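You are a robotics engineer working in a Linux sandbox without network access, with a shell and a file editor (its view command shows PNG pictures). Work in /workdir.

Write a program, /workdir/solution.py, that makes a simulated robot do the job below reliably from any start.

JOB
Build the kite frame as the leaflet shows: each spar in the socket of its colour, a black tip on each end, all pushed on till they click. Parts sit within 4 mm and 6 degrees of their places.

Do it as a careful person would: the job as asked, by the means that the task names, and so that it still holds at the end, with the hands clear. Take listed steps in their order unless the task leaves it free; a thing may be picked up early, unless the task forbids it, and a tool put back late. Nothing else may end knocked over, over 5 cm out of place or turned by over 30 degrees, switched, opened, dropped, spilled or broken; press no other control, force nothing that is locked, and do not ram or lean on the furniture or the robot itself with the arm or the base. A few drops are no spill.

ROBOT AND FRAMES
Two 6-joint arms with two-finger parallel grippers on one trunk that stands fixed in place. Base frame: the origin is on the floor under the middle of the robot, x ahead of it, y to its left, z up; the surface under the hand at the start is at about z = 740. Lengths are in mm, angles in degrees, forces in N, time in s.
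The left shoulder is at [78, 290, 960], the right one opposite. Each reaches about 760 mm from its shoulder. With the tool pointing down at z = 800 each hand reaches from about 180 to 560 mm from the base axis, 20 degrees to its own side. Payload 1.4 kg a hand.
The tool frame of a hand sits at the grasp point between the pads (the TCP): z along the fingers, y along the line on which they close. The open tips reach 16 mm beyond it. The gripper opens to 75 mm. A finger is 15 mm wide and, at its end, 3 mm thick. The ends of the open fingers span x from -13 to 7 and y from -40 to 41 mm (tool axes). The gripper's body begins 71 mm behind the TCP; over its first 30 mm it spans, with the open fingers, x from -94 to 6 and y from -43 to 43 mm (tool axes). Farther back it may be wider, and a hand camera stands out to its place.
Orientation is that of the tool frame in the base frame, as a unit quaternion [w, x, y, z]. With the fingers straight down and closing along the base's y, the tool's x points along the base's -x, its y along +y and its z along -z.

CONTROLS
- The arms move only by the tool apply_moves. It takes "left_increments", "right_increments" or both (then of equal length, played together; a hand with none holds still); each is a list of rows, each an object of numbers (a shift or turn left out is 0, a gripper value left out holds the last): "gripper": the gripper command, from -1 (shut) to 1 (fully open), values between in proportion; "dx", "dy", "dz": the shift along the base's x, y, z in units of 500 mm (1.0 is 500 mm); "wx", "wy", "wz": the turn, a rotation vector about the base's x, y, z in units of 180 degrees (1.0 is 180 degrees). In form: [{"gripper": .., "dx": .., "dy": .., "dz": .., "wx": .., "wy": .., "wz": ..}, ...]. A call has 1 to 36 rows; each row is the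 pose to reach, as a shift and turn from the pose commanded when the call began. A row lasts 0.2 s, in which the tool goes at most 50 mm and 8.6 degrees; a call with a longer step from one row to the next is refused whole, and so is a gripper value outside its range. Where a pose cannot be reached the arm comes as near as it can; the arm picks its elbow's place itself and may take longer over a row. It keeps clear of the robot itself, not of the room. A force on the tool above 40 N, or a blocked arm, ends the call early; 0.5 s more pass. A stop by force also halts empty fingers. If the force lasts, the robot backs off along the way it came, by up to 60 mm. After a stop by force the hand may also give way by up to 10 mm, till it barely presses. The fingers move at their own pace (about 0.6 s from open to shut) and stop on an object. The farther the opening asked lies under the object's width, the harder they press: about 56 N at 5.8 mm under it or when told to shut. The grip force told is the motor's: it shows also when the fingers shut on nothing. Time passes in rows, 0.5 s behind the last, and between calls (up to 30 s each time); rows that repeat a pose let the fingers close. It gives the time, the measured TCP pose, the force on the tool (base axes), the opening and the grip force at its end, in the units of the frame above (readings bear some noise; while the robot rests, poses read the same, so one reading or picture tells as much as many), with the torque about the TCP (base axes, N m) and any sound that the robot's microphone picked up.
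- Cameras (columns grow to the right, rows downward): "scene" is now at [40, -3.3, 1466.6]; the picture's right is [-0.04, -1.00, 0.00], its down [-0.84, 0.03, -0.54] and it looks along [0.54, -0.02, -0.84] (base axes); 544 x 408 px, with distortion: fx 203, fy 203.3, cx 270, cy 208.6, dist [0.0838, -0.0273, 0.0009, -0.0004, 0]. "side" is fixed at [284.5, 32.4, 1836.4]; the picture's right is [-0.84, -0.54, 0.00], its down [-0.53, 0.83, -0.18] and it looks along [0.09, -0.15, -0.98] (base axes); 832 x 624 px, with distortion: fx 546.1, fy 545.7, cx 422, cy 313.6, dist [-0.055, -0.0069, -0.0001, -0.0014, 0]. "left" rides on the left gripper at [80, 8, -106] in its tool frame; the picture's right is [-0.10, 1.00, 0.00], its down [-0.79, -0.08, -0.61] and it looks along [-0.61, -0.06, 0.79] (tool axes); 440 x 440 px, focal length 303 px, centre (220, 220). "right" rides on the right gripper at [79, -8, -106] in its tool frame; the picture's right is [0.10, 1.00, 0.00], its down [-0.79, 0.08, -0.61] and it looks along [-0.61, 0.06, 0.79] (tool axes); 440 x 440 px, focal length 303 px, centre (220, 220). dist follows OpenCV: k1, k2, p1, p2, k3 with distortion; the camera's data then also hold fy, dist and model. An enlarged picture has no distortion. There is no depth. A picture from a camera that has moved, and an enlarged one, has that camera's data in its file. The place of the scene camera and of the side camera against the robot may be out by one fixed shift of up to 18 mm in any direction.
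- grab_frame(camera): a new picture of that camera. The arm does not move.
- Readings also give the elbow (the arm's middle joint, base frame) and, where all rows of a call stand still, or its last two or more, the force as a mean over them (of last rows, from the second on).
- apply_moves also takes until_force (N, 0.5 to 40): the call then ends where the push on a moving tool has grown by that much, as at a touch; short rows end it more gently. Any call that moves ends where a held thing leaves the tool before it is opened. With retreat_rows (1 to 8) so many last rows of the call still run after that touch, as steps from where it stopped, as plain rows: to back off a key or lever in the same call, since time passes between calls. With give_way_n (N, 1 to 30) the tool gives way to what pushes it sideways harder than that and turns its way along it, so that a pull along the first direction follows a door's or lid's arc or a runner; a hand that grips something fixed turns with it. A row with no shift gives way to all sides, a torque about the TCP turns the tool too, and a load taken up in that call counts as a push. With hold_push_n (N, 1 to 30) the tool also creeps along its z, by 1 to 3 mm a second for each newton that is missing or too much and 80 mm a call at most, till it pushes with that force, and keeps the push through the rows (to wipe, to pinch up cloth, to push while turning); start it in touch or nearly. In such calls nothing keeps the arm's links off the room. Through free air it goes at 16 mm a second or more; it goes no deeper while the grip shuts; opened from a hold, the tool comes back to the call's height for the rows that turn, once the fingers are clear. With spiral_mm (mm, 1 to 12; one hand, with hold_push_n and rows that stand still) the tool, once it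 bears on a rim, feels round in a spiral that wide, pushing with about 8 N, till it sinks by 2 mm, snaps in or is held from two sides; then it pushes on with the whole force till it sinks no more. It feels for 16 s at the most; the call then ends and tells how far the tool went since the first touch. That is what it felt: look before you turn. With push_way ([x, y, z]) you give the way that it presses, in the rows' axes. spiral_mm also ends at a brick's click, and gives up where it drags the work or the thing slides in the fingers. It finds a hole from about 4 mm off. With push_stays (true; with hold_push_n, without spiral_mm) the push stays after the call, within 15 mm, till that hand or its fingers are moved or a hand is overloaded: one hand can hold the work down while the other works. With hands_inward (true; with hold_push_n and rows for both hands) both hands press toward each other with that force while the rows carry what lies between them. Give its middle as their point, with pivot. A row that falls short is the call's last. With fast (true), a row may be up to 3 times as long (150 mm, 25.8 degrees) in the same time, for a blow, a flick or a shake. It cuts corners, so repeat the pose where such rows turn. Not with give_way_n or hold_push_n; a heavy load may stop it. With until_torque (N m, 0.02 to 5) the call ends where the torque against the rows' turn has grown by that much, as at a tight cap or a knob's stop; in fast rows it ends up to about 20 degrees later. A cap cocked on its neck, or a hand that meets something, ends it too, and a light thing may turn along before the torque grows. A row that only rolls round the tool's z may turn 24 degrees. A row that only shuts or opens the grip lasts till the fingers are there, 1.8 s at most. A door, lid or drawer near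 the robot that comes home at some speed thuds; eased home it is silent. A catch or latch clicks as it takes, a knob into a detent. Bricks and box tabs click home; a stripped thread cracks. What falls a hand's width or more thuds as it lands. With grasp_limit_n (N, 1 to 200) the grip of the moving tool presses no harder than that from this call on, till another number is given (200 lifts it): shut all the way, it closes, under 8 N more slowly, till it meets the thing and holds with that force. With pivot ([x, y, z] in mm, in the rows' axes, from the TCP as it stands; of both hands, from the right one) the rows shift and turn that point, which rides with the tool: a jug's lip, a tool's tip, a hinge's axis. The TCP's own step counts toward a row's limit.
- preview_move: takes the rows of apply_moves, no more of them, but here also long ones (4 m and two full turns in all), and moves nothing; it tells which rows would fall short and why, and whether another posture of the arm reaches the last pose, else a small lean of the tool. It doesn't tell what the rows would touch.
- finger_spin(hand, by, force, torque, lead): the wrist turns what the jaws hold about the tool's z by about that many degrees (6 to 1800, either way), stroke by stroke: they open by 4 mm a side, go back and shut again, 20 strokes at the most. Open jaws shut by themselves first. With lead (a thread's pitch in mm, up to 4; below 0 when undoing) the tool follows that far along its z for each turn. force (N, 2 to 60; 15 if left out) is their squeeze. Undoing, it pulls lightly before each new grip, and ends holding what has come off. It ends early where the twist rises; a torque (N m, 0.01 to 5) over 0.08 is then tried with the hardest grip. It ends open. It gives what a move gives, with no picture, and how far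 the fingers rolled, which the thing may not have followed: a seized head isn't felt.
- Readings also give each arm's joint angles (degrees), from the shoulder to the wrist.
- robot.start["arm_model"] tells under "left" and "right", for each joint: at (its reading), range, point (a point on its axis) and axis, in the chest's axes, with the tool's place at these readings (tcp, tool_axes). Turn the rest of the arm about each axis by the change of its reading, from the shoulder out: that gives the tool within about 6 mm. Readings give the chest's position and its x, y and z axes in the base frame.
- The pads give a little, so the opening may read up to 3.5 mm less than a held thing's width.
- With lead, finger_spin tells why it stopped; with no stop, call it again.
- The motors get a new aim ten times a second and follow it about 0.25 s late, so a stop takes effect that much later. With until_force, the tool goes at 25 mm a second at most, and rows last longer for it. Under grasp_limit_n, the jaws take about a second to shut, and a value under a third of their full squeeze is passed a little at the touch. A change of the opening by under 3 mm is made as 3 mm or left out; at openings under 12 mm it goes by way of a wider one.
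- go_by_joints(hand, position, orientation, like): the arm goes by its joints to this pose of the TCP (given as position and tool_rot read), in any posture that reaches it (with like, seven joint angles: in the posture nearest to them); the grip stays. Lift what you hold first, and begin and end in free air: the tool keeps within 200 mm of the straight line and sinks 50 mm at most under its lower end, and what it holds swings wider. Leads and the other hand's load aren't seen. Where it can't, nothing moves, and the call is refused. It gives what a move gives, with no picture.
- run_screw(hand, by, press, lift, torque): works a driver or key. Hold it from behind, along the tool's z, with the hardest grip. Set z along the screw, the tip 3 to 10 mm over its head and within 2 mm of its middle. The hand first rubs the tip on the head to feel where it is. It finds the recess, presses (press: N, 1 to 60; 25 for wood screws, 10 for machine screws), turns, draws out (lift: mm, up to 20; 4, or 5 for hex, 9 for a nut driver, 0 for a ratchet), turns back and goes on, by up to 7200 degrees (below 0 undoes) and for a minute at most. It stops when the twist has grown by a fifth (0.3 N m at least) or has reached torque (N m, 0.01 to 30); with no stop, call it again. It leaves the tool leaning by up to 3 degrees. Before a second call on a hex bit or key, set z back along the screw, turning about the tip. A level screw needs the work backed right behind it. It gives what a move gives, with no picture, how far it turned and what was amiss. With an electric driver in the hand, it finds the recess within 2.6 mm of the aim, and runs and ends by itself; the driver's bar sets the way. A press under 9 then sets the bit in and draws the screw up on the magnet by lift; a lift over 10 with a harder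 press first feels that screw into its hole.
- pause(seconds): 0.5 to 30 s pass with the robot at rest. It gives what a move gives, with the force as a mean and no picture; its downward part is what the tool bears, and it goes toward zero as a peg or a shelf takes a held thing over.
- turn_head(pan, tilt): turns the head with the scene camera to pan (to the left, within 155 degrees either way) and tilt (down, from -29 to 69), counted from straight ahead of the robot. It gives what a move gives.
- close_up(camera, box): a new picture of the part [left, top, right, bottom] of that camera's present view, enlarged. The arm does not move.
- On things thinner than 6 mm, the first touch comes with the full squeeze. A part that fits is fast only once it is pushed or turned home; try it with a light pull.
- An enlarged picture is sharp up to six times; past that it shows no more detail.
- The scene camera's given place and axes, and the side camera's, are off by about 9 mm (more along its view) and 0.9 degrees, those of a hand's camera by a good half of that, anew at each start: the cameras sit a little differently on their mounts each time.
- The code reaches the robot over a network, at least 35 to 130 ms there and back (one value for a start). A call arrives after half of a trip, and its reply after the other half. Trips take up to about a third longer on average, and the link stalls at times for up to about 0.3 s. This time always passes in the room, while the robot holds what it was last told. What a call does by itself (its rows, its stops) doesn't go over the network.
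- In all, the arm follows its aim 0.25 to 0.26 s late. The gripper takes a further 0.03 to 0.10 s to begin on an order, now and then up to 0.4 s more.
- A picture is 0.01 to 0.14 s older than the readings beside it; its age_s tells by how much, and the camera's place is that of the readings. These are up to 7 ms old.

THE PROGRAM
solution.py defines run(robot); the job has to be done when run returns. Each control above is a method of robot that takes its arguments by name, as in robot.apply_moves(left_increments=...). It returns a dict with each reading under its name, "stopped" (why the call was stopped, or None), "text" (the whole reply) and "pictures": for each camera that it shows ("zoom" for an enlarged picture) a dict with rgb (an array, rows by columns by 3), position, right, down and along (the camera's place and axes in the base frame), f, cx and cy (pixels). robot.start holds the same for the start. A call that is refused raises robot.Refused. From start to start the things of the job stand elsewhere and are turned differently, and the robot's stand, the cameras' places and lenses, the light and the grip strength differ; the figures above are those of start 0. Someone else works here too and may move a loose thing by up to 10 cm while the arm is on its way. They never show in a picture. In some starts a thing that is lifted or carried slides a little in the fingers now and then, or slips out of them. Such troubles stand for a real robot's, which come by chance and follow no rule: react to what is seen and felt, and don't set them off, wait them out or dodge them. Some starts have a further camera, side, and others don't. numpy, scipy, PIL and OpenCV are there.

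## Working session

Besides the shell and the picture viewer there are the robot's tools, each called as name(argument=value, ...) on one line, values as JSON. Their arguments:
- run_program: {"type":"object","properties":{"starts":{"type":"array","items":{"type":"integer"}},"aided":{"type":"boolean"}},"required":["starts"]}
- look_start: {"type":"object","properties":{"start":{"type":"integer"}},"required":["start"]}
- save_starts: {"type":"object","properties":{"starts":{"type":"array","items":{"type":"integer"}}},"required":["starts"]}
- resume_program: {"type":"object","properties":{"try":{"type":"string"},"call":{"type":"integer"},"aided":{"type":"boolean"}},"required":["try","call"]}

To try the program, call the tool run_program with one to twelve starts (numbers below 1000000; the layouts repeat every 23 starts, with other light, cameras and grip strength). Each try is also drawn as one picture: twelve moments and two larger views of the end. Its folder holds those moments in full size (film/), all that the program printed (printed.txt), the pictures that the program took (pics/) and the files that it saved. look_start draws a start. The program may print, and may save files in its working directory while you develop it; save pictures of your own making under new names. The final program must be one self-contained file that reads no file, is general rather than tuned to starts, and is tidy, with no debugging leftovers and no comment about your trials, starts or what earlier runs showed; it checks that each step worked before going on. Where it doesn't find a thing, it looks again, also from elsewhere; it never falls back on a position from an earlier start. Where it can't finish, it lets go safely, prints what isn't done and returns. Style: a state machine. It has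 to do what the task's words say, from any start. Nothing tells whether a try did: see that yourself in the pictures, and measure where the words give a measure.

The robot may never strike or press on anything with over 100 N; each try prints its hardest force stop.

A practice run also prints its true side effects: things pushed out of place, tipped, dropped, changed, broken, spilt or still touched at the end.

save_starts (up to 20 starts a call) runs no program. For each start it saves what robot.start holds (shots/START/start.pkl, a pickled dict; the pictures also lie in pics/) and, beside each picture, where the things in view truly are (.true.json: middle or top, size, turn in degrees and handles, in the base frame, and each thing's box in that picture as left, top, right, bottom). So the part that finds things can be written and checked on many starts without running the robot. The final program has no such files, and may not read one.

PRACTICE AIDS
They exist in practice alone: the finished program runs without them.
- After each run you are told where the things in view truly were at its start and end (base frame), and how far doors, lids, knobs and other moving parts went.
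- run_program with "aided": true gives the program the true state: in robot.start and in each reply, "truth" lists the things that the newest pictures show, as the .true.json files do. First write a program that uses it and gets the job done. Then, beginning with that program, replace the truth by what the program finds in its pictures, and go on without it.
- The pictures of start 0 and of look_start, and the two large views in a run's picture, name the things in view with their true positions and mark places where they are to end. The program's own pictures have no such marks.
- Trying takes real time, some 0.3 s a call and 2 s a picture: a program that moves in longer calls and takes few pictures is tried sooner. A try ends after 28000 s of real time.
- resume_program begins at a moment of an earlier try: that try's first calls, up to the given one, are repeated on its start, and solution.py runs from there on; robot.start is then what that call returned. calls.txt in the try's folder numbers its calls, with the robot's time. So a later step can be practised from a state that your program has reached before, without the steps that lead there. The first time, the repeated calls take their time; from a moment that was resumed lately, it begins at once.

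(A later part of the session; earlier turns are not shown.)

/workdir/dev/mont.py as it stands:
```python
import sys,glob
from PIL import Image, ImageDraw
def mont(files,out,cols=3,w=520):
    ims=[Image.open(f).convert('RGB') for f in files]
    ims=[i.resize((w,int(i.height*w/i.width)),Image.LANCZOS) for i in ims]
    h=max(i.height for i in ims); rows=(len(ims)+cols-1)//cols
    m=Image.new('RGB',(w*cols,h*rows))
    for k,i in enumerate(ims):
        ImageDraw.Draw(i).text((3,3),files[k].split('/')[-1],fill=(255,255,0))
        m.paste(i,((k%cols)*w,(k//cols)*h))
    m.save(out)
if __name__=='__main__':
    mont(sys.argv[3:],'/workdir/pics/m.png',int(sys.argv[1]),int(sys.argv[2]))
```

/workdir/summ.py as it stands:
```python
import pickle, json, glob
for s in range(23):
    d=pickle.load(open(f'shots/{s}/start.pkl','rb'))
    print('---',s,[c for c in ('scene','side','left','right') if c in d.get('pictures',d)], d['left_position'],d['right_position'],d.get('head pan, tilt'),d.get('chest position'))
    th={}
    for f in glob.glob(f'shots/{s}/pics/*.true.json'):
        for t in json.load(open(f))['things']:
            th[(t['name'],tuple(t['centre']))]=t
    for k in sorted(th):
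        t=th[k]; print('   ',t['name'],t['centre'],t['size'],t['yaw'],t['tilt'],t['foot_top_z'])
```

View /workdir/pics/m.png

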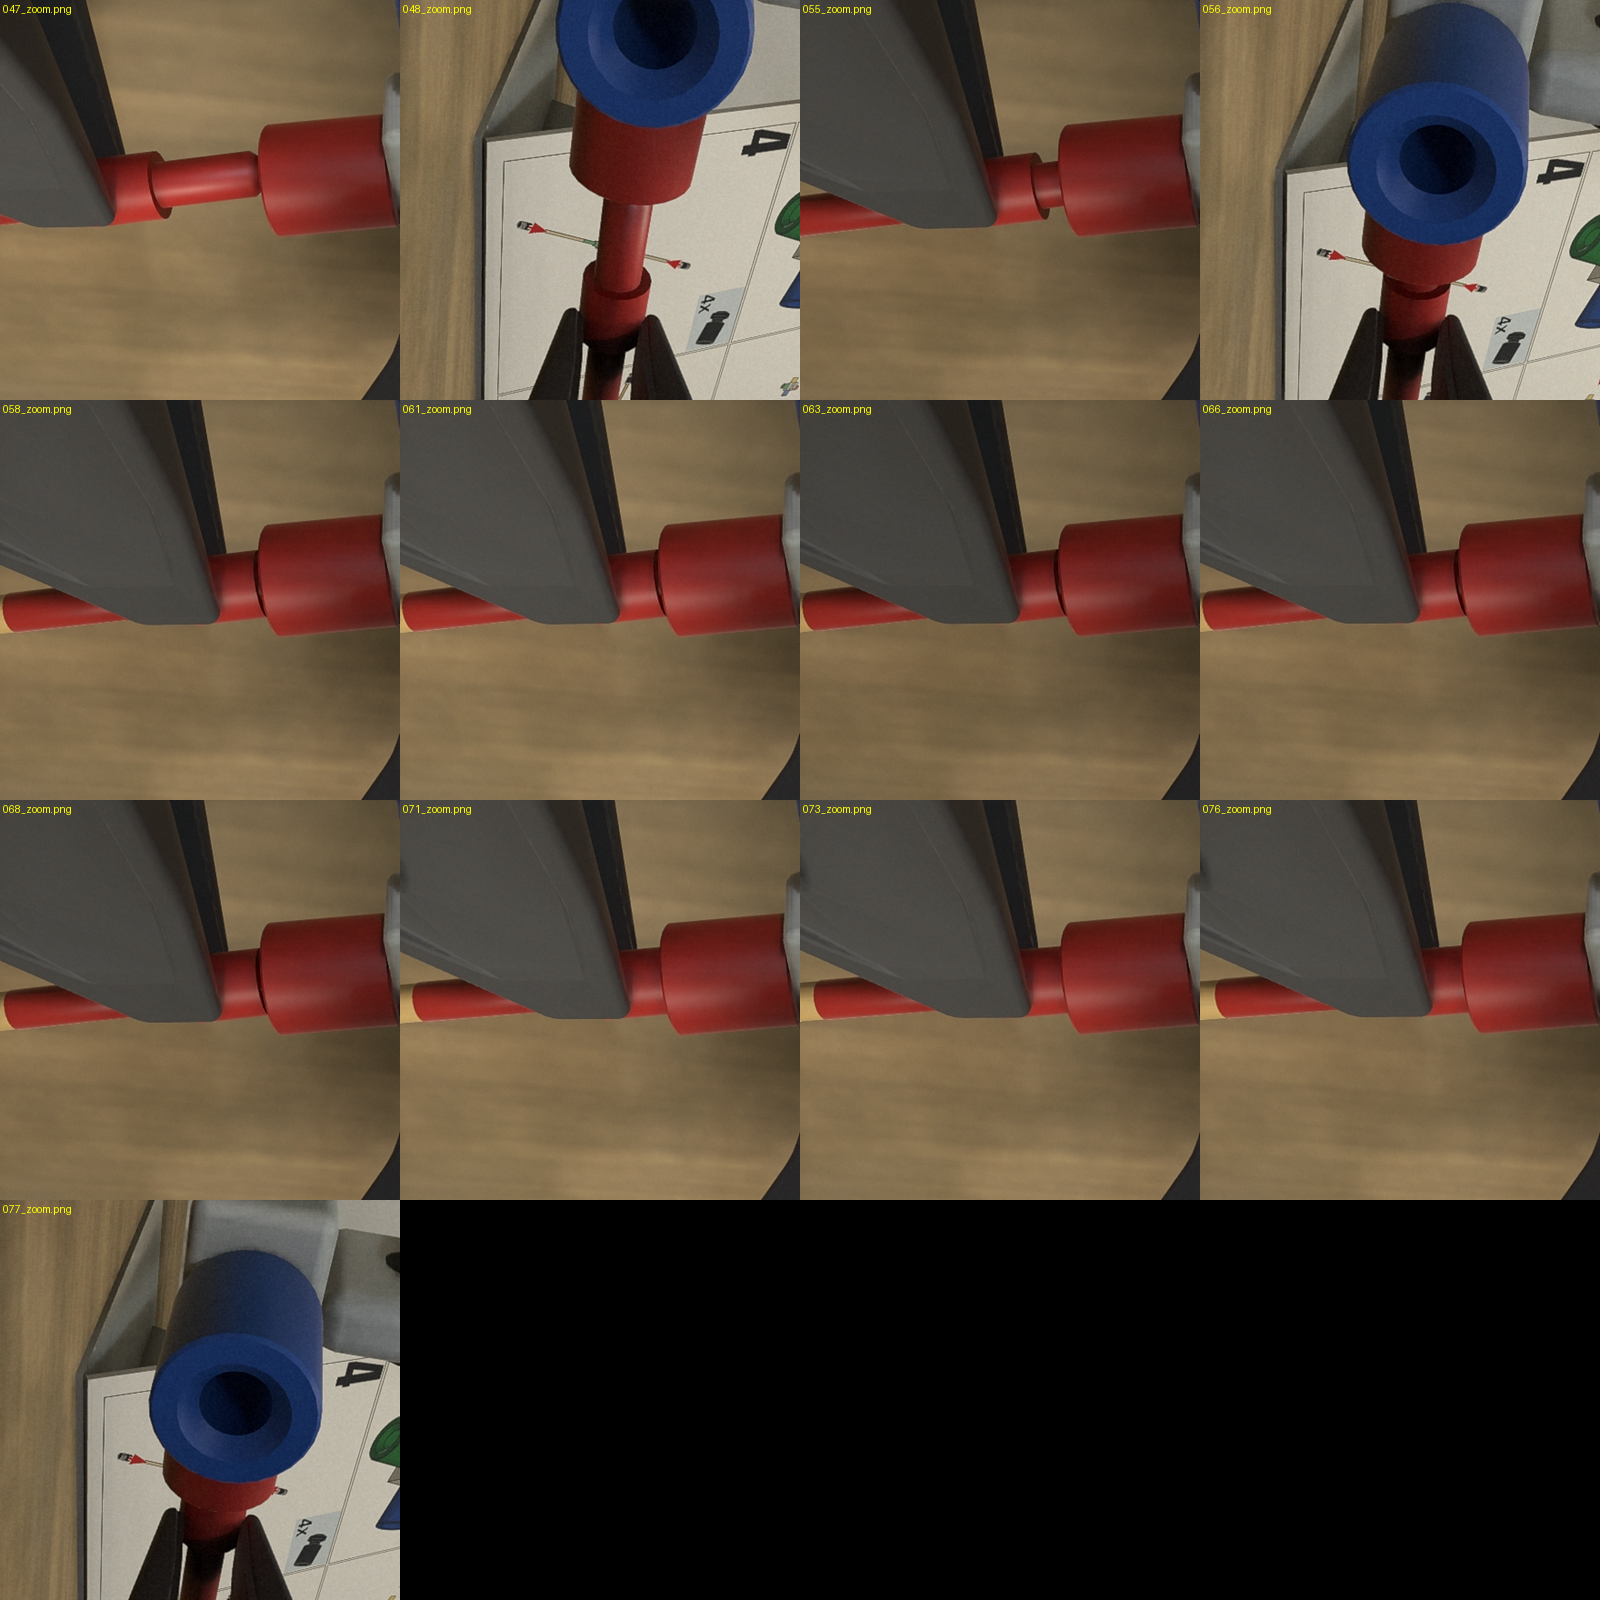

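```bash
cd /workdir
python summ.py | cut -c1-220; python dev/mont.py 6 320 $(for i in $(seq 0 22); do echo shots/$i/pics/*scene.png; done)
```

```text
--- 0 ['scene', 'side', 'left', 'right'] [300.5, 144.1, 961.7] [264.2, -460.1, 1022.1] [-2.2, 57.5] [-0.1, 0.0, 959.9]
    blue spar [536.0, -194.0, 759.0] [10.0, 10.0, 241.0] -123.0 90 [753.0, 765.0]
    centre cross [531.0, 52.0, 757.0] [64.0, 64.0, 34.0] 156.0 0 [740.0, 774.0]
    green spar [499.0, -252.0, 759.0] [10.0, 10.0, 161.0] -123.0 90 [752.0, 765.0]
    red spar [554.0, -166.0, 759.0] [10.0, 10.0, 161.0] -123.0 90 [752.0, 765.0]
    spar tip [385.0, 340.0, 761.0] [14.0, 14.0, 26.0] 12.0 90 [753.0, 769.0]
    spar tip [405.0, -394.0, 761.0] [14.0, 14.0, 26.0] 22.0 90 [753.0, 769.0]
    spar tip [428.0, 350.0, 761.0] [14.0, 14.0, 26.0] 12.0 90 [753.0, 769.0]
    spar tip [445.0, -378.0, 761.0] [14.0, 14.0, 26.0] 22.0 90 [753.0, 769.0]
    tip board [406.0, 344.0, 748.0] [44.0, 92.0, 16.0] -77.0 0 [740.0, 756.0]
    tip board [425.0, -387.0, 748.0] [44.0, 92.0, 16.0] -68.0 0 [740.0, 756.0]
    yellow spar [510.0, -218.0, 759.0] [10.0, 10.0, 116.0] -123.0 90 [753.0, 765.0]
--- 1 ['scene', 'side', 'left', 'right'] [323.1, 227.5, 1012.5] [322.3, -88.6, 961.7] None [-0.1, 0.1, 959.9]
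    blue spar [433.0, -178.0, 759.0] [10.0, 10.0, 241.0] -85.0 90 [753.0, 765.0]
    centre cross [412.0, 388.0, 757.0] [64.0, 64.0, 34.0] 82.0 0 [740.0, 774.0]
    green spar [438.0, -246.0, 759.0] [10.0, 10.0, 161.0] -85.0 90 [752.0, 765.0]
    red spar [430.0, -144.0, 759.0] [10.0, 10.0, 161.0] -85.0 90 [752.0, 765.0]
    spar rest [425.0, -195.0, 750.0] [144.0, 150.0, 20.0] -85.0 0 [740.0, 760.0]
    spar tip [387.0, -389.0, 761.0] [14.0, 14.0, 26.0] 34.0 90 [753.0, 769.0]
    spar tip [424.0, -365.0, 761.0] [14.0, 14.0, 26.0] 34.0 90 [753.0, 769.0]
    spar tip [550.0, 265.0, 761.0] [14.0, 14.0, 26.0] -28.0 90 [753.0, 769.0]
    spar tip [589.0, 244.0, 761.0] [14.0, 14.0, 26.0] -28.0 90 [753.0, 769.0]
    tip board [405.0, -378.0, 748.0] [44.0, 92.0, 16.0] -56.0 0 [740.0, 756.0]
    tip board [568.0, 254.0, 748.0] [44.0, 92.0, 16.0] -118.0 0 [740.0, 756.0]
    yellow spar [426.0, -213.0, 759.0] [10.0, 10.0, 116.0] -85.0 90 [753.0, 765.0]
--- 2 ['scene', 'side', 'left', 'right'] [267.4, 457.6, 959.9] [259.0, -468.7, 959.9] None [0.1, 0.0, 959.9]
    blue spar [520.0, -239.0, 759.0] [10.0, 10.0, 241.0] -74.0 90 [753.0, 765.0]
    centre cross [511.0, 92.0, 757.0] [64.0, 64.0, 34.0] 126.0 0 [740.0, 774.0]
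    green spar [539.0, -305.0, 759.0] [10.0, 10.0, 161.0] -74.0 90 [752.0, 765.0]
    red spar [510.0, -207.0, 759.0] [10.0, 10.0, 161.0] -74.0 90 [752.0, 765.0]
    spar rest [516.0, -258.0, 750.0] [144.0, 150.0, 20.0] -74.0 0 [740.0, 760.0]
    spar tip [470.0, -409.0, 761.0] [14.0, 14.0, 26.0] -28.0 90 [753.0, 769.0]
    spar tip [509.0, -429.0, 761.0] [14.0, 14.0, 26.0] -28.0 90 [753.0, 769.0]
    spar tip [583.0, 273.0, 761.0] [14.0, 14.0, 26.0] 27.0 90 [753.0, 769.0]
    spar tip [622.0, 293.0, 761.0] [14.0, 14.0, 26.0] 27.0 90 [753.0, 769.0]
    tip board [489.0, -419.0, 748.0] [44.0, 92.0, 16.0] -118.0 0 [740.0, 756.0]
    tip board [602.0, 282.0, 748.0] [44.0, 92.0, 16.0] -63.0 0 [740.0, 756.0]
    yellow spar [521.0, -275.0, 759.0] [10.0, 10.0, 116.0] -74.0 90 [753.0, 765.0]
--- 3 ['scene', 'side', 'left', 'right'] [319.9, 229.0, 960.9] [289.9, -415.0, 958.8] None [-0.0, -0.1, 960.0]
    blue spar [624.0, -154.0, 759.0] [10.0, 10.0, 241.0] -67.0 90 [753.0, 765.0]
    centre cross [472.0, 199.0, 757.0] [64.0, 64.0, 34.0] 151.0 0 [740.0, 774.0]
    green spar [650.0, -217.0, 759.0] [10.0, 10.0, 161.0] -67.0 90 [752.0, 765.0]
    red spar [611.0, -123.0, 759.0] [10.0, 10.0, 161.0] -67.0 90 [752.0, 765.0]
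    spar tip [435.0, -254.0, 761.0] [14.0, 14.0, 26.0] -15.0 90 [753.0, 769.0]
    spar tip [478.0, -265.0, 761.0] [14.0, 14.0, 26.0] -15.0 90 [753.0, 769.0]
    spar tip [682.0, 425.0, 761.0] [14.0, 14.0, 26.0] -38.0 90 [753.0, 769.0]
    spar tip [716.0, 398.0, 761.0] [14.0, 14.0, 26.0] -38.0 90 [753.0, 769.0]
    tip board [455.0, -260.0, 748.0] [44.0, 92.0, 16.0] -105.0 0 [740.0, 756.0]
    yellow spar [629.0, -189.0, 759.0] [10.0, 10.0, 116.0] -67.0 90 [753.0, 765.0]
--- 4 ['scene', 'side', 'left', 'right'] [372.1, 200.4, 961.6] [322.5, -81.9, 961.7] None [-0.1, 0.1, 960.1]
    blue spar [471.0, -11.0, 759.0] [10.0, 10.0, 241.0] -77.0 90 [753.0, 765.0]
    centre cross [560.0, 129.0, 757.0] [64.0, 64.0, 34.0] -8.0 0 [740.0, 774.0]
    green spar [486.0, -77.0, 759.0] [10.0, 10.0, 161.0] -77.0 90 [752.0, 765.0]
    red spar [463.0, 22.0, 759.0] [10.0, 10.0, 161.0] -77.0 90 [752.0, 765.0]
    spar rest [466.0, -29.0, 750.0] [144.0, 150.0, 20.0] -77.0 0 [740.0, 760.0]
    spar tip [546.0, 377.0, 761.0] [14.0, 14.0, 26.0] 26.0 90 [753.0, 769.0]
    spar tip [585.0, 397.0, 761.0] [14.0, 14.0, 26.0] 26.0 90 [753.0, 769.0]
    spar tip [598.0, -257.0, 761.0] [14.0, 14.0, 26.0] 28.0 90 [753.0, 769.0]
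    spar tip [636.0, -236.0, 761.0] [14.0, 14.0, 26.0] 28.0 90 [753.0, 769.0]
    tip board [565.0, 386.0, 748.0] [44.0, 92.0, 16.0] -63.0 0 [740.0, 756.0]
    tip board [617.0, -248.0, 748.0] [44.0, 92.0, 16.0] -62.0 0 [740.0, 756.0]
    yellow spar [470.0, -46.0, 759.0] [10.0, 10.0, 116.0] -77.0 90 [753.0, 765.0]
--- 5 ['scene', 'side', 'left', 'right'] [318.8, 95.2, 962.2] [260.5, -466.1, 980.8] None [0.0, 0.1, 959.9]
    blue spar [471.0, -162.0, 759.0] [10.0, 10.0, 241.0] -68.0 90 [753.0, 765.0]
    centre cross [423.0, 20.0, 757.0] [64.0, 64.0, 34.0] -149.0 0 [740.0, 774.0]
    green spar [497.0, -225.0, 759.0] [10.0, 10.0, 161.0] -68.0 90 [752.0, 765.0]
    red spar [458.0, -131.0, 759.0] [10.0, 10.0, 161.0] -68.0 90 [752.0, 765.0]
    spar rest [468.0, -181.0, 750.0] [144.0, 150.0, 20.0] -68.0 0 [740.0, 760.0]
    spar tip [440.0, 366.0, 761.0] [14.0, 14.0, 26.0] -31.0 90 [753.0, 769.0]
    spar tip [446.0, -396.0, 761.0] [14.0, 14.0, 26.0] 3.0 90 [753.0, 769.0]
    spar tip [477.0, 343.0, 761.0] [14.0, 14.0, 26.0] -31.0 90 [753.0, 769.0]
    spar tip [490.0, -393.0, 761.0] [14.0, 14.0, 26.0] 3.0 90 [753.0, 769.0]
    tip board [457.0, 354.0, 748.0] [44.0, 92.0, 16.0] -121.0 0 [740.0, 756.0]
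    tip board [468.0, -396.0, 748.0] [44.0, 92.0, 16.0] -87.0 0 [740.0, 756.0]
    yellow spar [475.0, -197.0, 759.0] [10.0, 10.0, 116.0] -68.0 90 [753.0, 765.0]
--- 6 ['scene', 'side', 'left', 'right'] [321.3, 83.8, 961.9] [233.8, -491.5, 1005.6] None [0.0, 0.0, 960.1]
    blue spar [465.0, -253.0, 759.0] [10.0, 10.0, 241.0] -92.0 90 [753.0, 765.0]
    centre cross [476.0, -104.0, 757.0] [64.0, 64.0, 34.0] -157.0 0 [740.0, 774.0]
    green spar [463.0, -321.0, 759.0] [10.0, 10.0, 161.0] -92.0 90 [752.0, 765.0]
    red spar [466.0, -219.0, 759.0] [10.0, 10.0, 161.0] -92.0 90 [752.0, 765.0]
    spar rest [455.0, -269.0, 750.0] [144.0, 150.0, 20.0] -92.0 0 [740.0, 760.0]
    spar tip [524.0, -421.0, 761.0] [14.0, 14.0, 26.0] -34.0 90 [753.0, 769.0]
    spar tip [560.0, -446.0, 761.0] [14.0, 14.0, 26.0] -34.0 90 [753.0, 769.0]
    spar tip [620.0, 283.0, 761.0] [14.0, 14.0, 26.0] -33.0 90 [753.0, 769.0]
    spar tip [657.0, 260.0, 761.0] [14.0, 14.0, 26.0] -33.0 90 [753.0, 769.0]
    tip board [540.0, -434.0, 748.0] [44.0, 92.0, 16.0] -124.0 0 [740.0, 756.0]
    tip board [637.0, 271.0, 748.0] [44.0, 92.0, 16.0] -123.0 0 [740.0, 756.0]
    yellow spar [455.0, -287.0, 759.0] [10.0, 10.0, 116.0] -92.0 90 [753.0, 765.0]
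--- 7 ['scene', 'side', 'left', 'right'] [290.2, 163.9, 986.4] [286.5, -423.4, 959.8] None [-0.1, -0.2, 960.0]
    blue spar [627.0, -253.0, 759.0] [10.0, 10.0, 241.0] -103.0 90 [753.0, 765.0]
    centre cross [514.0, 402.0, 757.0] [64.0, 64.0, 34.0] 2.0 0 [740.0, 774.0]
    green spar [612.0, -319.0, 759.0] [10.0, 10.0, 161.0] -103.0 90 [752.0, 765.0]
    red spar [635.0, -220.0, 759.0] [10.0, 10.0, 161.0] -103.0 90 [752.0, 765.0]
    spar rest [615.0, -267.0, 750.0] [144.0, 150.0, 20.0] -103.0 0 [740.0, 760.0]
    spar tip [450.0, 275.0, 761.0] [14.0, 14.0, 26.0] -16.0 90 [753.0, 769.0]
    spar tip [472.0, -426.0, 761.0] [14.0, 14.0, 26.0] 34.0 90 [753.0, 769.0]
    spar tip [493.0, 263.0, 761.0] [14.0, 14.0, 26.0] -16.0 90 [753.0, 769.0]
    spar tip [508.0, -401.0, 761.0] [14.0, 14.0, 26.0] 34.0 90 [753.0, 769.0]
    tip board [470.0, 268.0, 748.0] [44.0, 92.0, 16.0] -105.0 0 [740.0, 756.0]
    tip board [490.0, -415.0, 748.0] [44.0, 92.0, 16.0] -55.0 0 [740.0, 756.0]
    yellow spar [611.0, -284.0, 759.0] [10.0, 10.0, 116.0] -103.0 90 [753.0, 765.0]
--- 8 ['scene', 'side', 'left', 'right'] [301.1, 305.2, 960.6] [308.3, -372.7, 959.1] None [-0.0, 0.1, 960.1]
    blue spar [495.0, 1.0, 759.0] [10.0, 10.0, 241.0] -59.0 90 [753.0, 765.0]
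    centre cross [464.0, 402.0, 757.0] [64.0, 64.0, 34.0] -155.0 0 [740.0, 774.0]
    green spar [530.0, -57.0, 759.0] [10.0, 10.0, 161.0] -59.0 90 [752.0, 765.0]
    red spar [478.0, 30.0, 759.0] [10.0, 10.0, 161.0] -59.0 90 [752.0, 765.0]
    spar rest [496.0, -18.0, 750.0] [144.0, 150.0, 20.0] -59.0 0 [740.0, 760.0]
    spar tip [374.0, -262.0, 761.0] [14.0, 14.0, 26.0] -2.0 90 [753.0, 769.0]
    spar tip [418.0, -264.0, 761.0] [14.0, 14.0, 26.0] -2.0 90 [753.0, 769.0]
    spar tip [570.0, 460.0, 761.0] [14.0, 14.0, 26.0] 0.0 90 [753.0, 769.0]
    spar tip [614.0, 460.0, 761.0] [14.0, 14.0, 26.0] 0.0 90 [753.0, 769.0]
    tip board [395.0, -264.0, 748.0] [44.0, 92.0, 16.0] -92.0 0 [740.0, 756.0]
    tip board [591.0, 459.0, 748.0] [44.0, 92.0, 16.0] -89.0 0 [740.0, 756.0]
    yellow spar [505.0, -33.0, 759.0] [10.0, 10.0, 116.0] -59.0 90 [753.0, 765.0]
--- 9 ['scene', 'side', 'left', 'right'] [245.5, 483.2, 981.9] [280.4, -443.4, 982.6] None [-0.1, -0.2, 960.0]
    blue spar [606.0, -228.0, 759.0] [10.0, 10.0, 241.0] -91.0 90 [753.0, 765.0]
    centre cross [519.0, 279.0, 757.0] [64.0, 64.0, 34.0] 26.0 0 [740.0, 774.0]
    green spar [605.0, -296.0, 759.0] [10.0, 10.0, 161.0] -91.0 90 [752.0, 765.0]
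    red spar [607.0, -194.0, 759.0] [10.0, 10.0, 161.0] -91.0 90 [752.0, 765.0]
    spar rest [597.0, -244.0, 750.0] [144.0, 150.0, 20.0] -91.0 0 [740.0, 760.0]
    spar tip [603.0, -387.0, 761.0] [14.0, 14.0, 26.0] 32.0 90 [753.0, 769.0]
    spar tip [627.0, 279.0, 761.0] [14.0, 14.0, 26.0] -4.0 90 [753.0, 769.0]
    spar tip [640.0, -363.0, 761.0] [14.0, 14.0, 26.0] 32.0 90 [753.0, 769.0]
    spar tip [671.0, 277.0, 761.0] [14.0, 14.0, 26.0] -4.0 90 [753.0, 769.0]
    tip board [621.0, -376.0, 748.0] [44.0, 92.0, 16.0] -58.0 0 [740.0, 756.0]
    yellow spar [597.0, -261.0, 759.0] [10.0, 10.0, 116.0] -91.0 90 [753.0, 765.0]
--- 10 ['scene', 'side', 'left', 'right'] [259.5, 466.5, 959.0] [266.3, -459.9, 960.3] None [-0.0, 0.0, 959.9]
    blue spar [569.0, -238.0, 759.0] [10.0, 10.0, 241.0] -80.0 90 [753.0, 765.0]
    centre cross [575.0, 227.0, 757.0] [64.0, 64.0, 34.0] 154.0 0 [740.0, 774.0]
    green spar [580.0, -305.0, 759.0] [10.0, 10.0, 161.0] -80.0 90 [752.0, 765.0]
    red spar [563.0, -204.0, 759.0] [10.0, 10.0, 161.0] -80.0 90 [752.0, 765.0]
    spar rest [562.0, -256.0, 750.0] [144.0, 150.0, 20.0] -80.0 0 [740.0, 760.0]
    spar tip [446.0, 203.0, 761.0] [14.0, 14.0, 26.0] 8.0 90 [753.0, 769.0]
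    spar tip [482.0, -410.0, 761.0] [14.0, 14.0, 26.0] 14.0 90 [753.0, 769.0]
    spar tip [489.0, 209.0, 761.0] [14.0, 14.0, 26.0] 8.0 90 [753.0, 769.0]
    spar tip [525.0, -399.0, 761.0] [14.0, 14.0, 26.0] 14.0 90 [753.0, 769.0]
    tip board [467.0, 205.0, 748.0] [44.0, 92.0, 16.0] -82.0 0 [740.0, 756.0]
    tip board [503.0, -405.0, 748.0] [44.0, 92.0, 16.0] -75.0 0 [740.0, 756.0]
    yellow spar [565.0, -273.0, 759.0] [10.0, 10.0, 116.0] -80.0 90 [753.0, 765.0]
--- 11 ['scene', 'side', 'left', 'right'] [230.5, 501.2, 1019.2] [288.2, -421.5, 993.0] None [0.0, -0.1, 960.0]
    blue spar [558.0, -162.0, 759.0] [10.0, 10.0, 241.0] -94.0 90 [753.0, 765.0]
    centre cross [502.0, 298.0, 757.0] [64.0, 64.0, 34.0] 21.0 0 [740.0, 774.0]
    green spar [553.0, -230.0, 759.0] [10.0, 10.0, 161.0] -94.0 90 [752.0, 765.0]
    red spar [560.0, -128.0, 759.0] [10.0, 10.0, 161.0] -94.0 90 [752.0, 765.0]
    spar rest [548.0, -178.0, 750.0] [144.0, 150.0, 20.0] -94.0 0 [740.0, 760.0]
    spar tip [504.0, -389.0, 761.0] [14.0, 14.0, 26.0] -32.0 90 [753.0, 769.0]
    spar tip [508.0, 403.0, 761.0] [14.0, 14.0, 26.0] -20.0 90 [753.0, 769.0]
    spar tip [542.0, -413.0, 761.0] [14.0, 14.0, 26.0] -32.0 90 [753.0, 769.0]
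    spar tip [550.0, 388.0, 761.0] [14.0, 14.0, 26.0] -20.0 90 [753.0, 769.0]
    tip board [522.0, -401.0, 748.0] [44.0, 92.0, 16.0] -122.0 0 [740.0, 756.0]
    tip board [528.0, 395.0, 748.0] [44.0, 92.0, 16.0] -110.0 0 [740.0, 756.0]
    yellow spar [547.0, -195.0, 759.0] [10.0, 10.0, 116.0] -94.0 90 [753.0, 765.0]
--- 12 ['scene', 'side', 'left', 'right'] [306.7, 130.1, 990.8] [260.0, -463.6, 1002.3] [-9.8, 57.6] [0.1, -0.0, 959.8]
    blue spar [582.0, -214.0, 759.0] [10.0, 10.0, 241.0] -62.0 90 [753.0, 765.0]
    centre cross [418.0, 244.0, 757.0] [64.0, 64.0, 34.0] 115.0 0 [740.0, 774.0]
    green spar [614.0, -274.0, 759.0] [10.0, 10.0, 161.0] -62.0 90 [752.0, 765.0]
    red spar [566.0, -184.0, 759.0] [10.0, 10.0, 161.0] -62.0 90 [752.0, 765.0]
    spar tip [472.0, -455.0, 761.0] [14.0, 14.0, 26.0] 34.0 90 [753.0, 769.0]
    spar tip [508.0, -430.0, 761.0] [14.0, 14.0, 26.0] 34.0 90 [753.0, 769.0]
    spar tip [596.0, 167.0, 761.0] [14.0, 14.0, 26.0] 30.0 90 [753.0, 769.0]
    spar tip [634.0, 189.0, 761.0] [14.0, 14.0, 26.0] 30.0 90 [753.0, 769.0]
    tip board [490.0, -444.0, 748.0] [44.0, 92.0, 16.0] -56.0 0 [740.0, 756.0]
    tip board [614.0, 177.0, 748.0] [44.0, 92.0, 16.0] -60.0 0 [740.0, 756.0]
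    yellow spar [590.0, -248.0, 759.0] [10.0, 10.0, 116.0] -62.0 90 [753.0, 765.0]
--- 13 ['scene', 'side', 'left', 'right'] [307.8, 127.5, 961.3] [263.8, -461.7, 962.5] None [-0.0, -0.1, 960.1]
    blue spar [460.0, -224.0, 759.0] [10.0, 10.0, 241.0] -96.0 90 [753.0, 765.0]
    centre cross [442.0, -51.0, 757.0] [64.0, 64.0, 34.0] -32.0 0 [740.0, 774.0]
    green spar [453.0, -291.0, 759.0] [10.0, 10.0, 161.0] -96.0 90 [752.0, 765.0]
    red spar [463.0, -190.0, 759.0] [10.0, 10.0, 161.0] -96.0 90 [752.0, 765.0]
    spar rest [449.0, -239.0, 750.0] [144.0, 150.0, 20.0] -96.0 0 [740.0, 760.0]
    spar tip [405.0, 397.0, 761.0] [14.0, 14.0, 26.0] -19.0 90 [753.0, 769.0]
    spar tip [447.0, 383.0, 761.0] [14.0, 14.0, 26.0] -19.0 90 [753.0, 769.0]
    spar tip [635.0, -332.0, 761.0] [14.0, 14.0, 26.0] -24.0 90 [753.0, 769.0]
    spar tip [675.0, -349.0, 761.0] [14.0, 14.0, 26.0] -24.0 90 [753.0, 769.0]
    tip board [424.0, 389.0, 748.0] [44.0, 92.0, 16.0] -108.0 0 [740.0, 756.0]
    yellow spar [448.0, -256.0, 759.0] [10.0, 10.0, 116.0] -96.0 90 [753.0, 765.0]
--- 14 ['scene', 'side', 'left', 'right'] [330.9, 301.3, 960.5] [301.5, -392.4, 959.5] None [-0.0, 0.1, 960.1]
    blue spar [546.0, -28.0, 759.0] [10.0, 10.0, 241.0] -112.0 90 [753.0, 765.0]
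    centre cross [467.0, 402.0, 757.0] [64.0, 64.0, 34.0] 172.0 0 [740.0, 774.0]
    green spar [520.0, -91.0, 759.0] [10.0, 10.0, 161.0] -112.0 90 [752.0, 765.0]
    red spar [558.0, 3.0, 759.0] [10.0, 10.0, 161.0] -112.0 90 [752.0, 765.0]
    spar tip [511.0, -267.0, 761.0] [14.0, 14.0, 26.0] -18.0 90 [753.0, 769.0]
    spar tip [553.0, -281.0, 761.0] [14.0, 14.0, 26.0] -18.0 90 [753.0, 769.0]
    spar tip [634.0, 410.0, 761.0] [14.0, 14.0, 26.0] -19.0 90 [753.0, 769.0]
    spar tip [676.0, 395.0, 761.0] [14.0, 14.0, 26.0] -19.0 90 [753.0, 769.0]
    tip board [531.0, -275.0, 748.0] [44.0, 92.0, 16.0] -108.0 0 [740.0, 756.0]
    tip board [654.0, 402.0, 748.0] [44.0, 92.0, 16.0] -109.0 0 [740.0, 756.0]
    yellow spar [525.0, -57.0, 759.0] [10.0, 10.0, 116.0] -112.0 90 [753.0, 765.0]
--- 15 ['scene', 'side', 'left', 'right'] [247.9, 480.7, 960.4] [276.8, -443.4, 960.3] None [-0.1, -0.1, 959.9]
    blue spar [405.0, -181.0, 759.0] [10.0, 10.0, 241.0] -86.0 90 [753.0, 765.0]
    centre cross [555.0, 190.0, 757.0] [64.0, 64.0, 34.0] 7.0 0 [740.0, 774.0]
    green spar [409.0, -249.0, 759.0] [10.0, 10.0, 161.0] -86.0 90 [752.0, 765.0]
    red spar [403.0, -147.0, 759.0] [10.0, 10.0, 161.0] -86.0 90 [752.0, 765.0]
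    spar rest [397.0, -198.0, 750.0] [144.0, 150.0, 20.0] -86.0 0 [740.0, 760.0]
    spar tip [540.0, 363.0, 761.0] [14.0, 14.0, 26.0] 8.0 90 [753.0, 769.0]
    spar tip [583.0, 369.0, 761.0] [14.0, 14.0, 26.0] 8.0 90 [753.0, 769.0]
    spar tip [596.0, -385.0, 761.0] [14.0, 14.0, 26.0] -23.0 90 [753.0, 769.0]
    spar tip [637.0, -402.0, 761.0] [14.0, 14.0, 26.0] -23.0 90 [753.0, 769.0]
    tip board [561.0, 365.0, 748.0] [44.0, 92.0, 16.0] -82.0 0 [740.0, 756.0]
    tip board [615.0, -394.0, 748.0] [44.0, 92.0, 16.0] -113.0 0 [740.0, 756.0]
    yellow spar [398.0, -215.0, 759.0] [10.0, 10.0, 116.0] -86.0 90 [753.0, 765.0]
--- 16 ['scene', 'side', 'left', 'right'] [346.0, 189.5, 961.0] [288.3, -420.4, 993.1] None [0.1, -0.0, 959.9]
    blue spar [616.0, 1.0, 759.0] [10.0, 10.0, 241.0] -113.0 90 [753.0, 765.0]
    centre cross [462.0, 163.0, 757.0] [64.0, 64.0, 34.0] 68.0 0 [740.0, 774.0]
    green spar [590.0, -61.0, 759.0] [10.0, 10.0, 161.0] -113.0 90 [752.0, 765.0]
    red spar [630.0, 32.0, 759.0] [10.0, 10.0, 161.0] -113.0 90 [752.0, 765.0]
    spar rest [602.0, -10.0, 750.0] [144.0, 150.0, 20.0] -113.0 0 [740.0, 760.0]
    spar tip [460.0, -305.0, 761.0] [14.0, 14.0, 26.0] 32.0 90 [753.0, 769.0]
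    spar tip [497.0, -282.0, 761.0] [14.0, 14.0, 26.0] 32.0 90 [753.0, 769.0]
    spar tip [634.0, 449.0, 761.0] [14.0, 14.0, 26.0] -39.0 90 [753.0, 769.0]
    spar tip [668.0, 422.0, 761.0] [14.0, 14.0, 26.0] -39.0 90 [753.0, 769.0]
    tip board [478.0, -295.0, 748.0] [44.0, 92.0, 16.0] -58.0 0 [740.0, 756.0]
    tip board [650.0, 436.0, 748.0] [44.0, 92.0, 16.0] -128.0 0 [740.0, 756.0]
    yellow spar [595.0, -27.0, 759.0] [10.0, 10.0, 116.0] -113.0 90 [753.0, 765.0]
--- 17 ['scene', 'side', 'left', 'right'] [317.9, 108.1, 961.4] [232.9, -499.8, 991.7] None [0.1, 0.0, 960.0]
    blue spar [473.0, -226.0, 759.0] [10.0, 10.0, 241.0] -81.0 90 [753.0, 765.0]
    centre cross [452.0, -98.0, 757.0] [64.0, 64.0, 34.0] -39.0 0 [740.0, 774.0]
    green spar [483.0, -293.0, 759.0] [10.0, 10.0, 161.0] -81.0 90 [752.0, 765.0]
    red spar [468.0, -192.0, 759.0] [10.0, 10.0, 161.0] -81.0 90 [752.0, 765.0]
    spar rest [467.0, -243.0, 750.0] [144.0, 150.0, 20.0] -81.0 0 [740.0, 760.0]
    spar tip [428.0, -400.0, 761.0] [14.0, 14.0, 26.0] -31.0 90 [753.0, 769.0]
    spar tip [464.0, 256.0, 761.0] [14.0, 14.0, 26.0] 14.0 90 [753.0, 769.0]
    spar tip [466.0, -422.0, 761.0] [14.0, 14.0, 26.0] -31.0 90 [753.0, 769.0]
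    spar tip [507.0, 267.0, 761.0] [14.0, 14.0, 26.0] 14.0 90 [753.0, 769.0]
    tip board [446.0, -411.0, 748.0] [44.0, 92.0, 16.0] -120.0 0 [740.0, 756.0]
    tip board [485.0, 260.0, 748.0] [44.0, 92.0, 16.0] -76.0 0 [740.0, 756.0]
    yellow spar [470.0, -261.0, 759.0] [10.0, 10.0, 116.0] -81.0 90 [753.0, 765.0]
--- 18 ['scene', 'side', 'left', 'right'] [298.1, 149.3, 1025.5] [274.9, -439.2, 956.7] None [0.1, -0.0, 959.8]
    blue spar [635.0, -202.0, 759.0] [10.0, 10.0, 241.0] -99.0 90 [753.0, 765.0]
    centre cross [552.0, 150.0, 757.0] [64.0, 64.0, 34.0] 127.0 0 [740.0, 774.0]
    green spar [624.0, -269.0, 759.0] [10.0, 10.0, 161.0] -99.0 90 [752.0, 765.0]
    red spar [641.0, -168.0, 759.0] [10.0, 10.0, 161.0] -99.0 90 [752.0, 765.0]
    spar tip [526.0, 371.0, 761.0] [14.0, 14.0, 26.0] 9.0 90 [753.0, 769.0]
    spar tip [569.0, 378.0, 761.0] [14.0, 14.0, 26.0] 9.0 90 [753.0, 769.0]
    spar tip [607.0, -354.0, 761.0] [14.0, 14.0, 26.0] 7.0 90 [753.0, 769.0]
    spar tip [651.0, -349.0, 761.0] [14.0, 14.0, 26.0] 7.0 90 [753.0, 769.0]
    tip board [547.0, 374.0, 748.0] [44.0, 92.0, 16.0] -80.0 0 [740.0, 756.0]
    tip board [628.0, -353.0, 748.0] [44.0, 92.0, 16.0] -83.0 0 [740.0, 756.0]
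    yellow spar [621.0, -234.0, 759.0] [10.0, 10.0, 116.0] -99.0 90 [753.0, 765.0]
--- 19 ['scene', 'side', 'left', 'right'] [323.0, 223.9, 960.9] [297.8, -399.9, 959.7] None [0.0, 0.0, 959.9]
    blue spar [651.0, 25.0, 759.0] [10.0, 10.0, 241.0] -57.0 90 [753.0, 765.0]
    centre cross [495.0, 170.0, 757.0] [64.0, 64.0, 34.0] 162.0 0 [740.0, 774.0]
    green spar [688.0, -32.0, 759.0] [10.0, 10.0, 161.0] -57.0 90 [752.0, 765.0]
    red spar [632.0, 54.0, 759.0] [10.0, 10.0, 161.0] -57.0 90 [752.0, 765.0]
    spar tip [485.0, -151.0, 761.0] [14.0, 14.0, 26.0] 6.0 90 [753.0, 769.0]
    spar tip [528.0, 429.0, 761.0] [14.0, 14.0, 26.0] -23.0 90 [753.0, 769.0]
    spar tip [529.0, -147.0, 761.0] [14.0, 14.0, 26.0] 6.0 90 [753.0, 769.0]
    spar tip [569.0, 412.0, 761.0] [14.0, 14.0, 26.0] -23.0 90 [753.0, 769.0]
    tip board [506.0, -150.0, 748.0] [44.0, 92.0, 16.0] -84.0 0 [740.0, 756.0]
    tip board [547.0, 420.0, 748.0] [44.0, 92.0, 16.0] -113.0 0 [740.0, 756.0]
    yellow spar [662.0, -8.0, 759.0] [10.0, 10.0, 116.0] -57.0 90 [753.0, 765.0]
--- 20 ['scene', 'side', 'left', 'right'] [332.8, 276.3, 1000.4] [296.6, -407.3, 959.5] None [-0.0, 0.1, 959.9]
    blue spar [480.0, -143.0, 759.0] [10.0, 10.0, 241.0] -97.0 90 [753.0, 765.0]
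    centre cross [515.0, 474.0, 757.0] [64.0, 64.0, 34.0] -88.0 0 [740.0, 774.0]
    green spar [472.0, -211.0, 759.0] [10.0, 10.0, 161.0] -97.0 90 [752.0, 765.0]
    red spar [485.0, -110.0, 759.0] [10.0, 10.0, 161.0] -97.0 90 [752.0, 765.0]
    spar rest [469.0, -158.0, 750.0] [144.0, 150.0, 20.0] -97.0 0 [740.0, 760.0]
    spar tip [617.0, 298.0, 761.0] [14.0, 14.0, 26.0] 10.0 90 [753.0, 769.0]
    spar tip [621.0, -328.0, 761.0] [14.0, 14.0, 26.0] 34.0 90 [753.0, 769.0]
    spar tip [658.0, -304.0, 761.0] [14.0, 14.0, 26.0] 34.0 90 [753.0, 769.0]
    spar tip [660.0, 305.0, 761.0] [14.0, 14.0, 26.0] 10.0 90 [753.0, 769.0]
    tip board [638.0, 300.0, 748.0] [44.0, 92.0, 16.0] -80.0 0 [740.0, 756.0]
    tip board [639.0, -317.0, 748.0] [44.0, 92.0, 16.0] -56.0 0 [740.0, 756.0]
    yellow spar [467.0, -176.0, 759.0] [10.0, 10.0, 116.0] -97.0 90 [753.0, 765.0]
--- 21 ['scene', 'side', 'left', 'right'] [242.1, 487.7, 996.0] [281.3, -435.6, 960.2] None [0.0, 0.1, 960.1]
    blue spar [503.0, -83.0, 759.0] [10.0, 10.0, 241.0] -57.0 90 [753.0, 765.0]
    centre cross [464.0, 189.0, 757.0] [64.0, 64.0, 34.0] -97.0 0 [740.0, 774.0]
    green spar [540.0, -140.0, 759.0] [10.0, 10.0, 161.0] -57.0 90 [752.0, 765.0]
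    red spar [484.0, -54.0, 759.0] [10.0, 10.0, 161.0] -57.0 90 [752.0, 765.0]
    spar tip [579.0, -328.0, 761.0] [14.0, 14.0, 26.0] 10.0 90 [753.0, 769.0]
    spar tip [623.0, -320.0, 761.0] [14.0, 14.0, 26.0] 10.0 90 [753.0, 769.0]
    spar tip [641.0, 338.0, 761.0] [14.0, 14.0, 26.0] 36.0 90 [753.0, 769.0]
    spar tip [677.0, 363.0, 761.0] [14.0, 14.0, 26.0] 36.0 90 [753.0, 769.0]
    tip board [600.0, -325.0, 748.0] [44.0, 92.0, 16.0] -80.0 0 [740.0, 756.0]
    yellow spar [514.0, -116.0, 759.0] [10.0, 10.0, 116.0] -57.0 90 [753.0, 765.0]
--- 22 ['scene', 'side', 'left', 'right'] [299.6, 145.3, 961.4] [266.8, -462.1, 992.9] None [0.0, -0.0, 960.2]
    blue spar [600.0, -200.0, 759.0] [10.0, 10.0, 241.0] -114.0 90 [753.0, 765.0]
    centre cross [557.0, 133.0, 757.0] [64.0, 64.0, 34.0] 84.0 0 [740.0, 774.0]
    green spar [572.0, -262.0, 759.0] [10.0, 10.0, 161.0] -114.0 90 [752.0, 765.0]
    red spar [613.0, -169.0, 759.0] [10.0, 10.0, 161.0] -114.0 90 [752.0, 765.0]
    spar tip [505.0, 346.0, 761.0] [14.0, 14.0, 26.0] -23.0 90 [753.0, 769.0]
    spar tip [545.0, 329.0, 761.0] [14.0, 14.0, 26.0] -23.0 90 [753.0, 769.0]
    spar tip [651.0, -443.0, 761.0] [14.0, 14.0, 26.0] -12.0 90 [753.0, 769.0]
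    spar tip [694.0, -452.0, 761.0] [14.0, 14.0, 26.0] -12.0 90 [753.0, 769.0]
    tip board [524.0, 337.0, 748.0] [44.0, 92.0, 16.0] -113.0 0 [740.0, 756.0]
    yellow spar [578.0, -227.0, 759.0] [10.0, 10.0, 116.0] -114.0 90 [753.0, 765.0]
```

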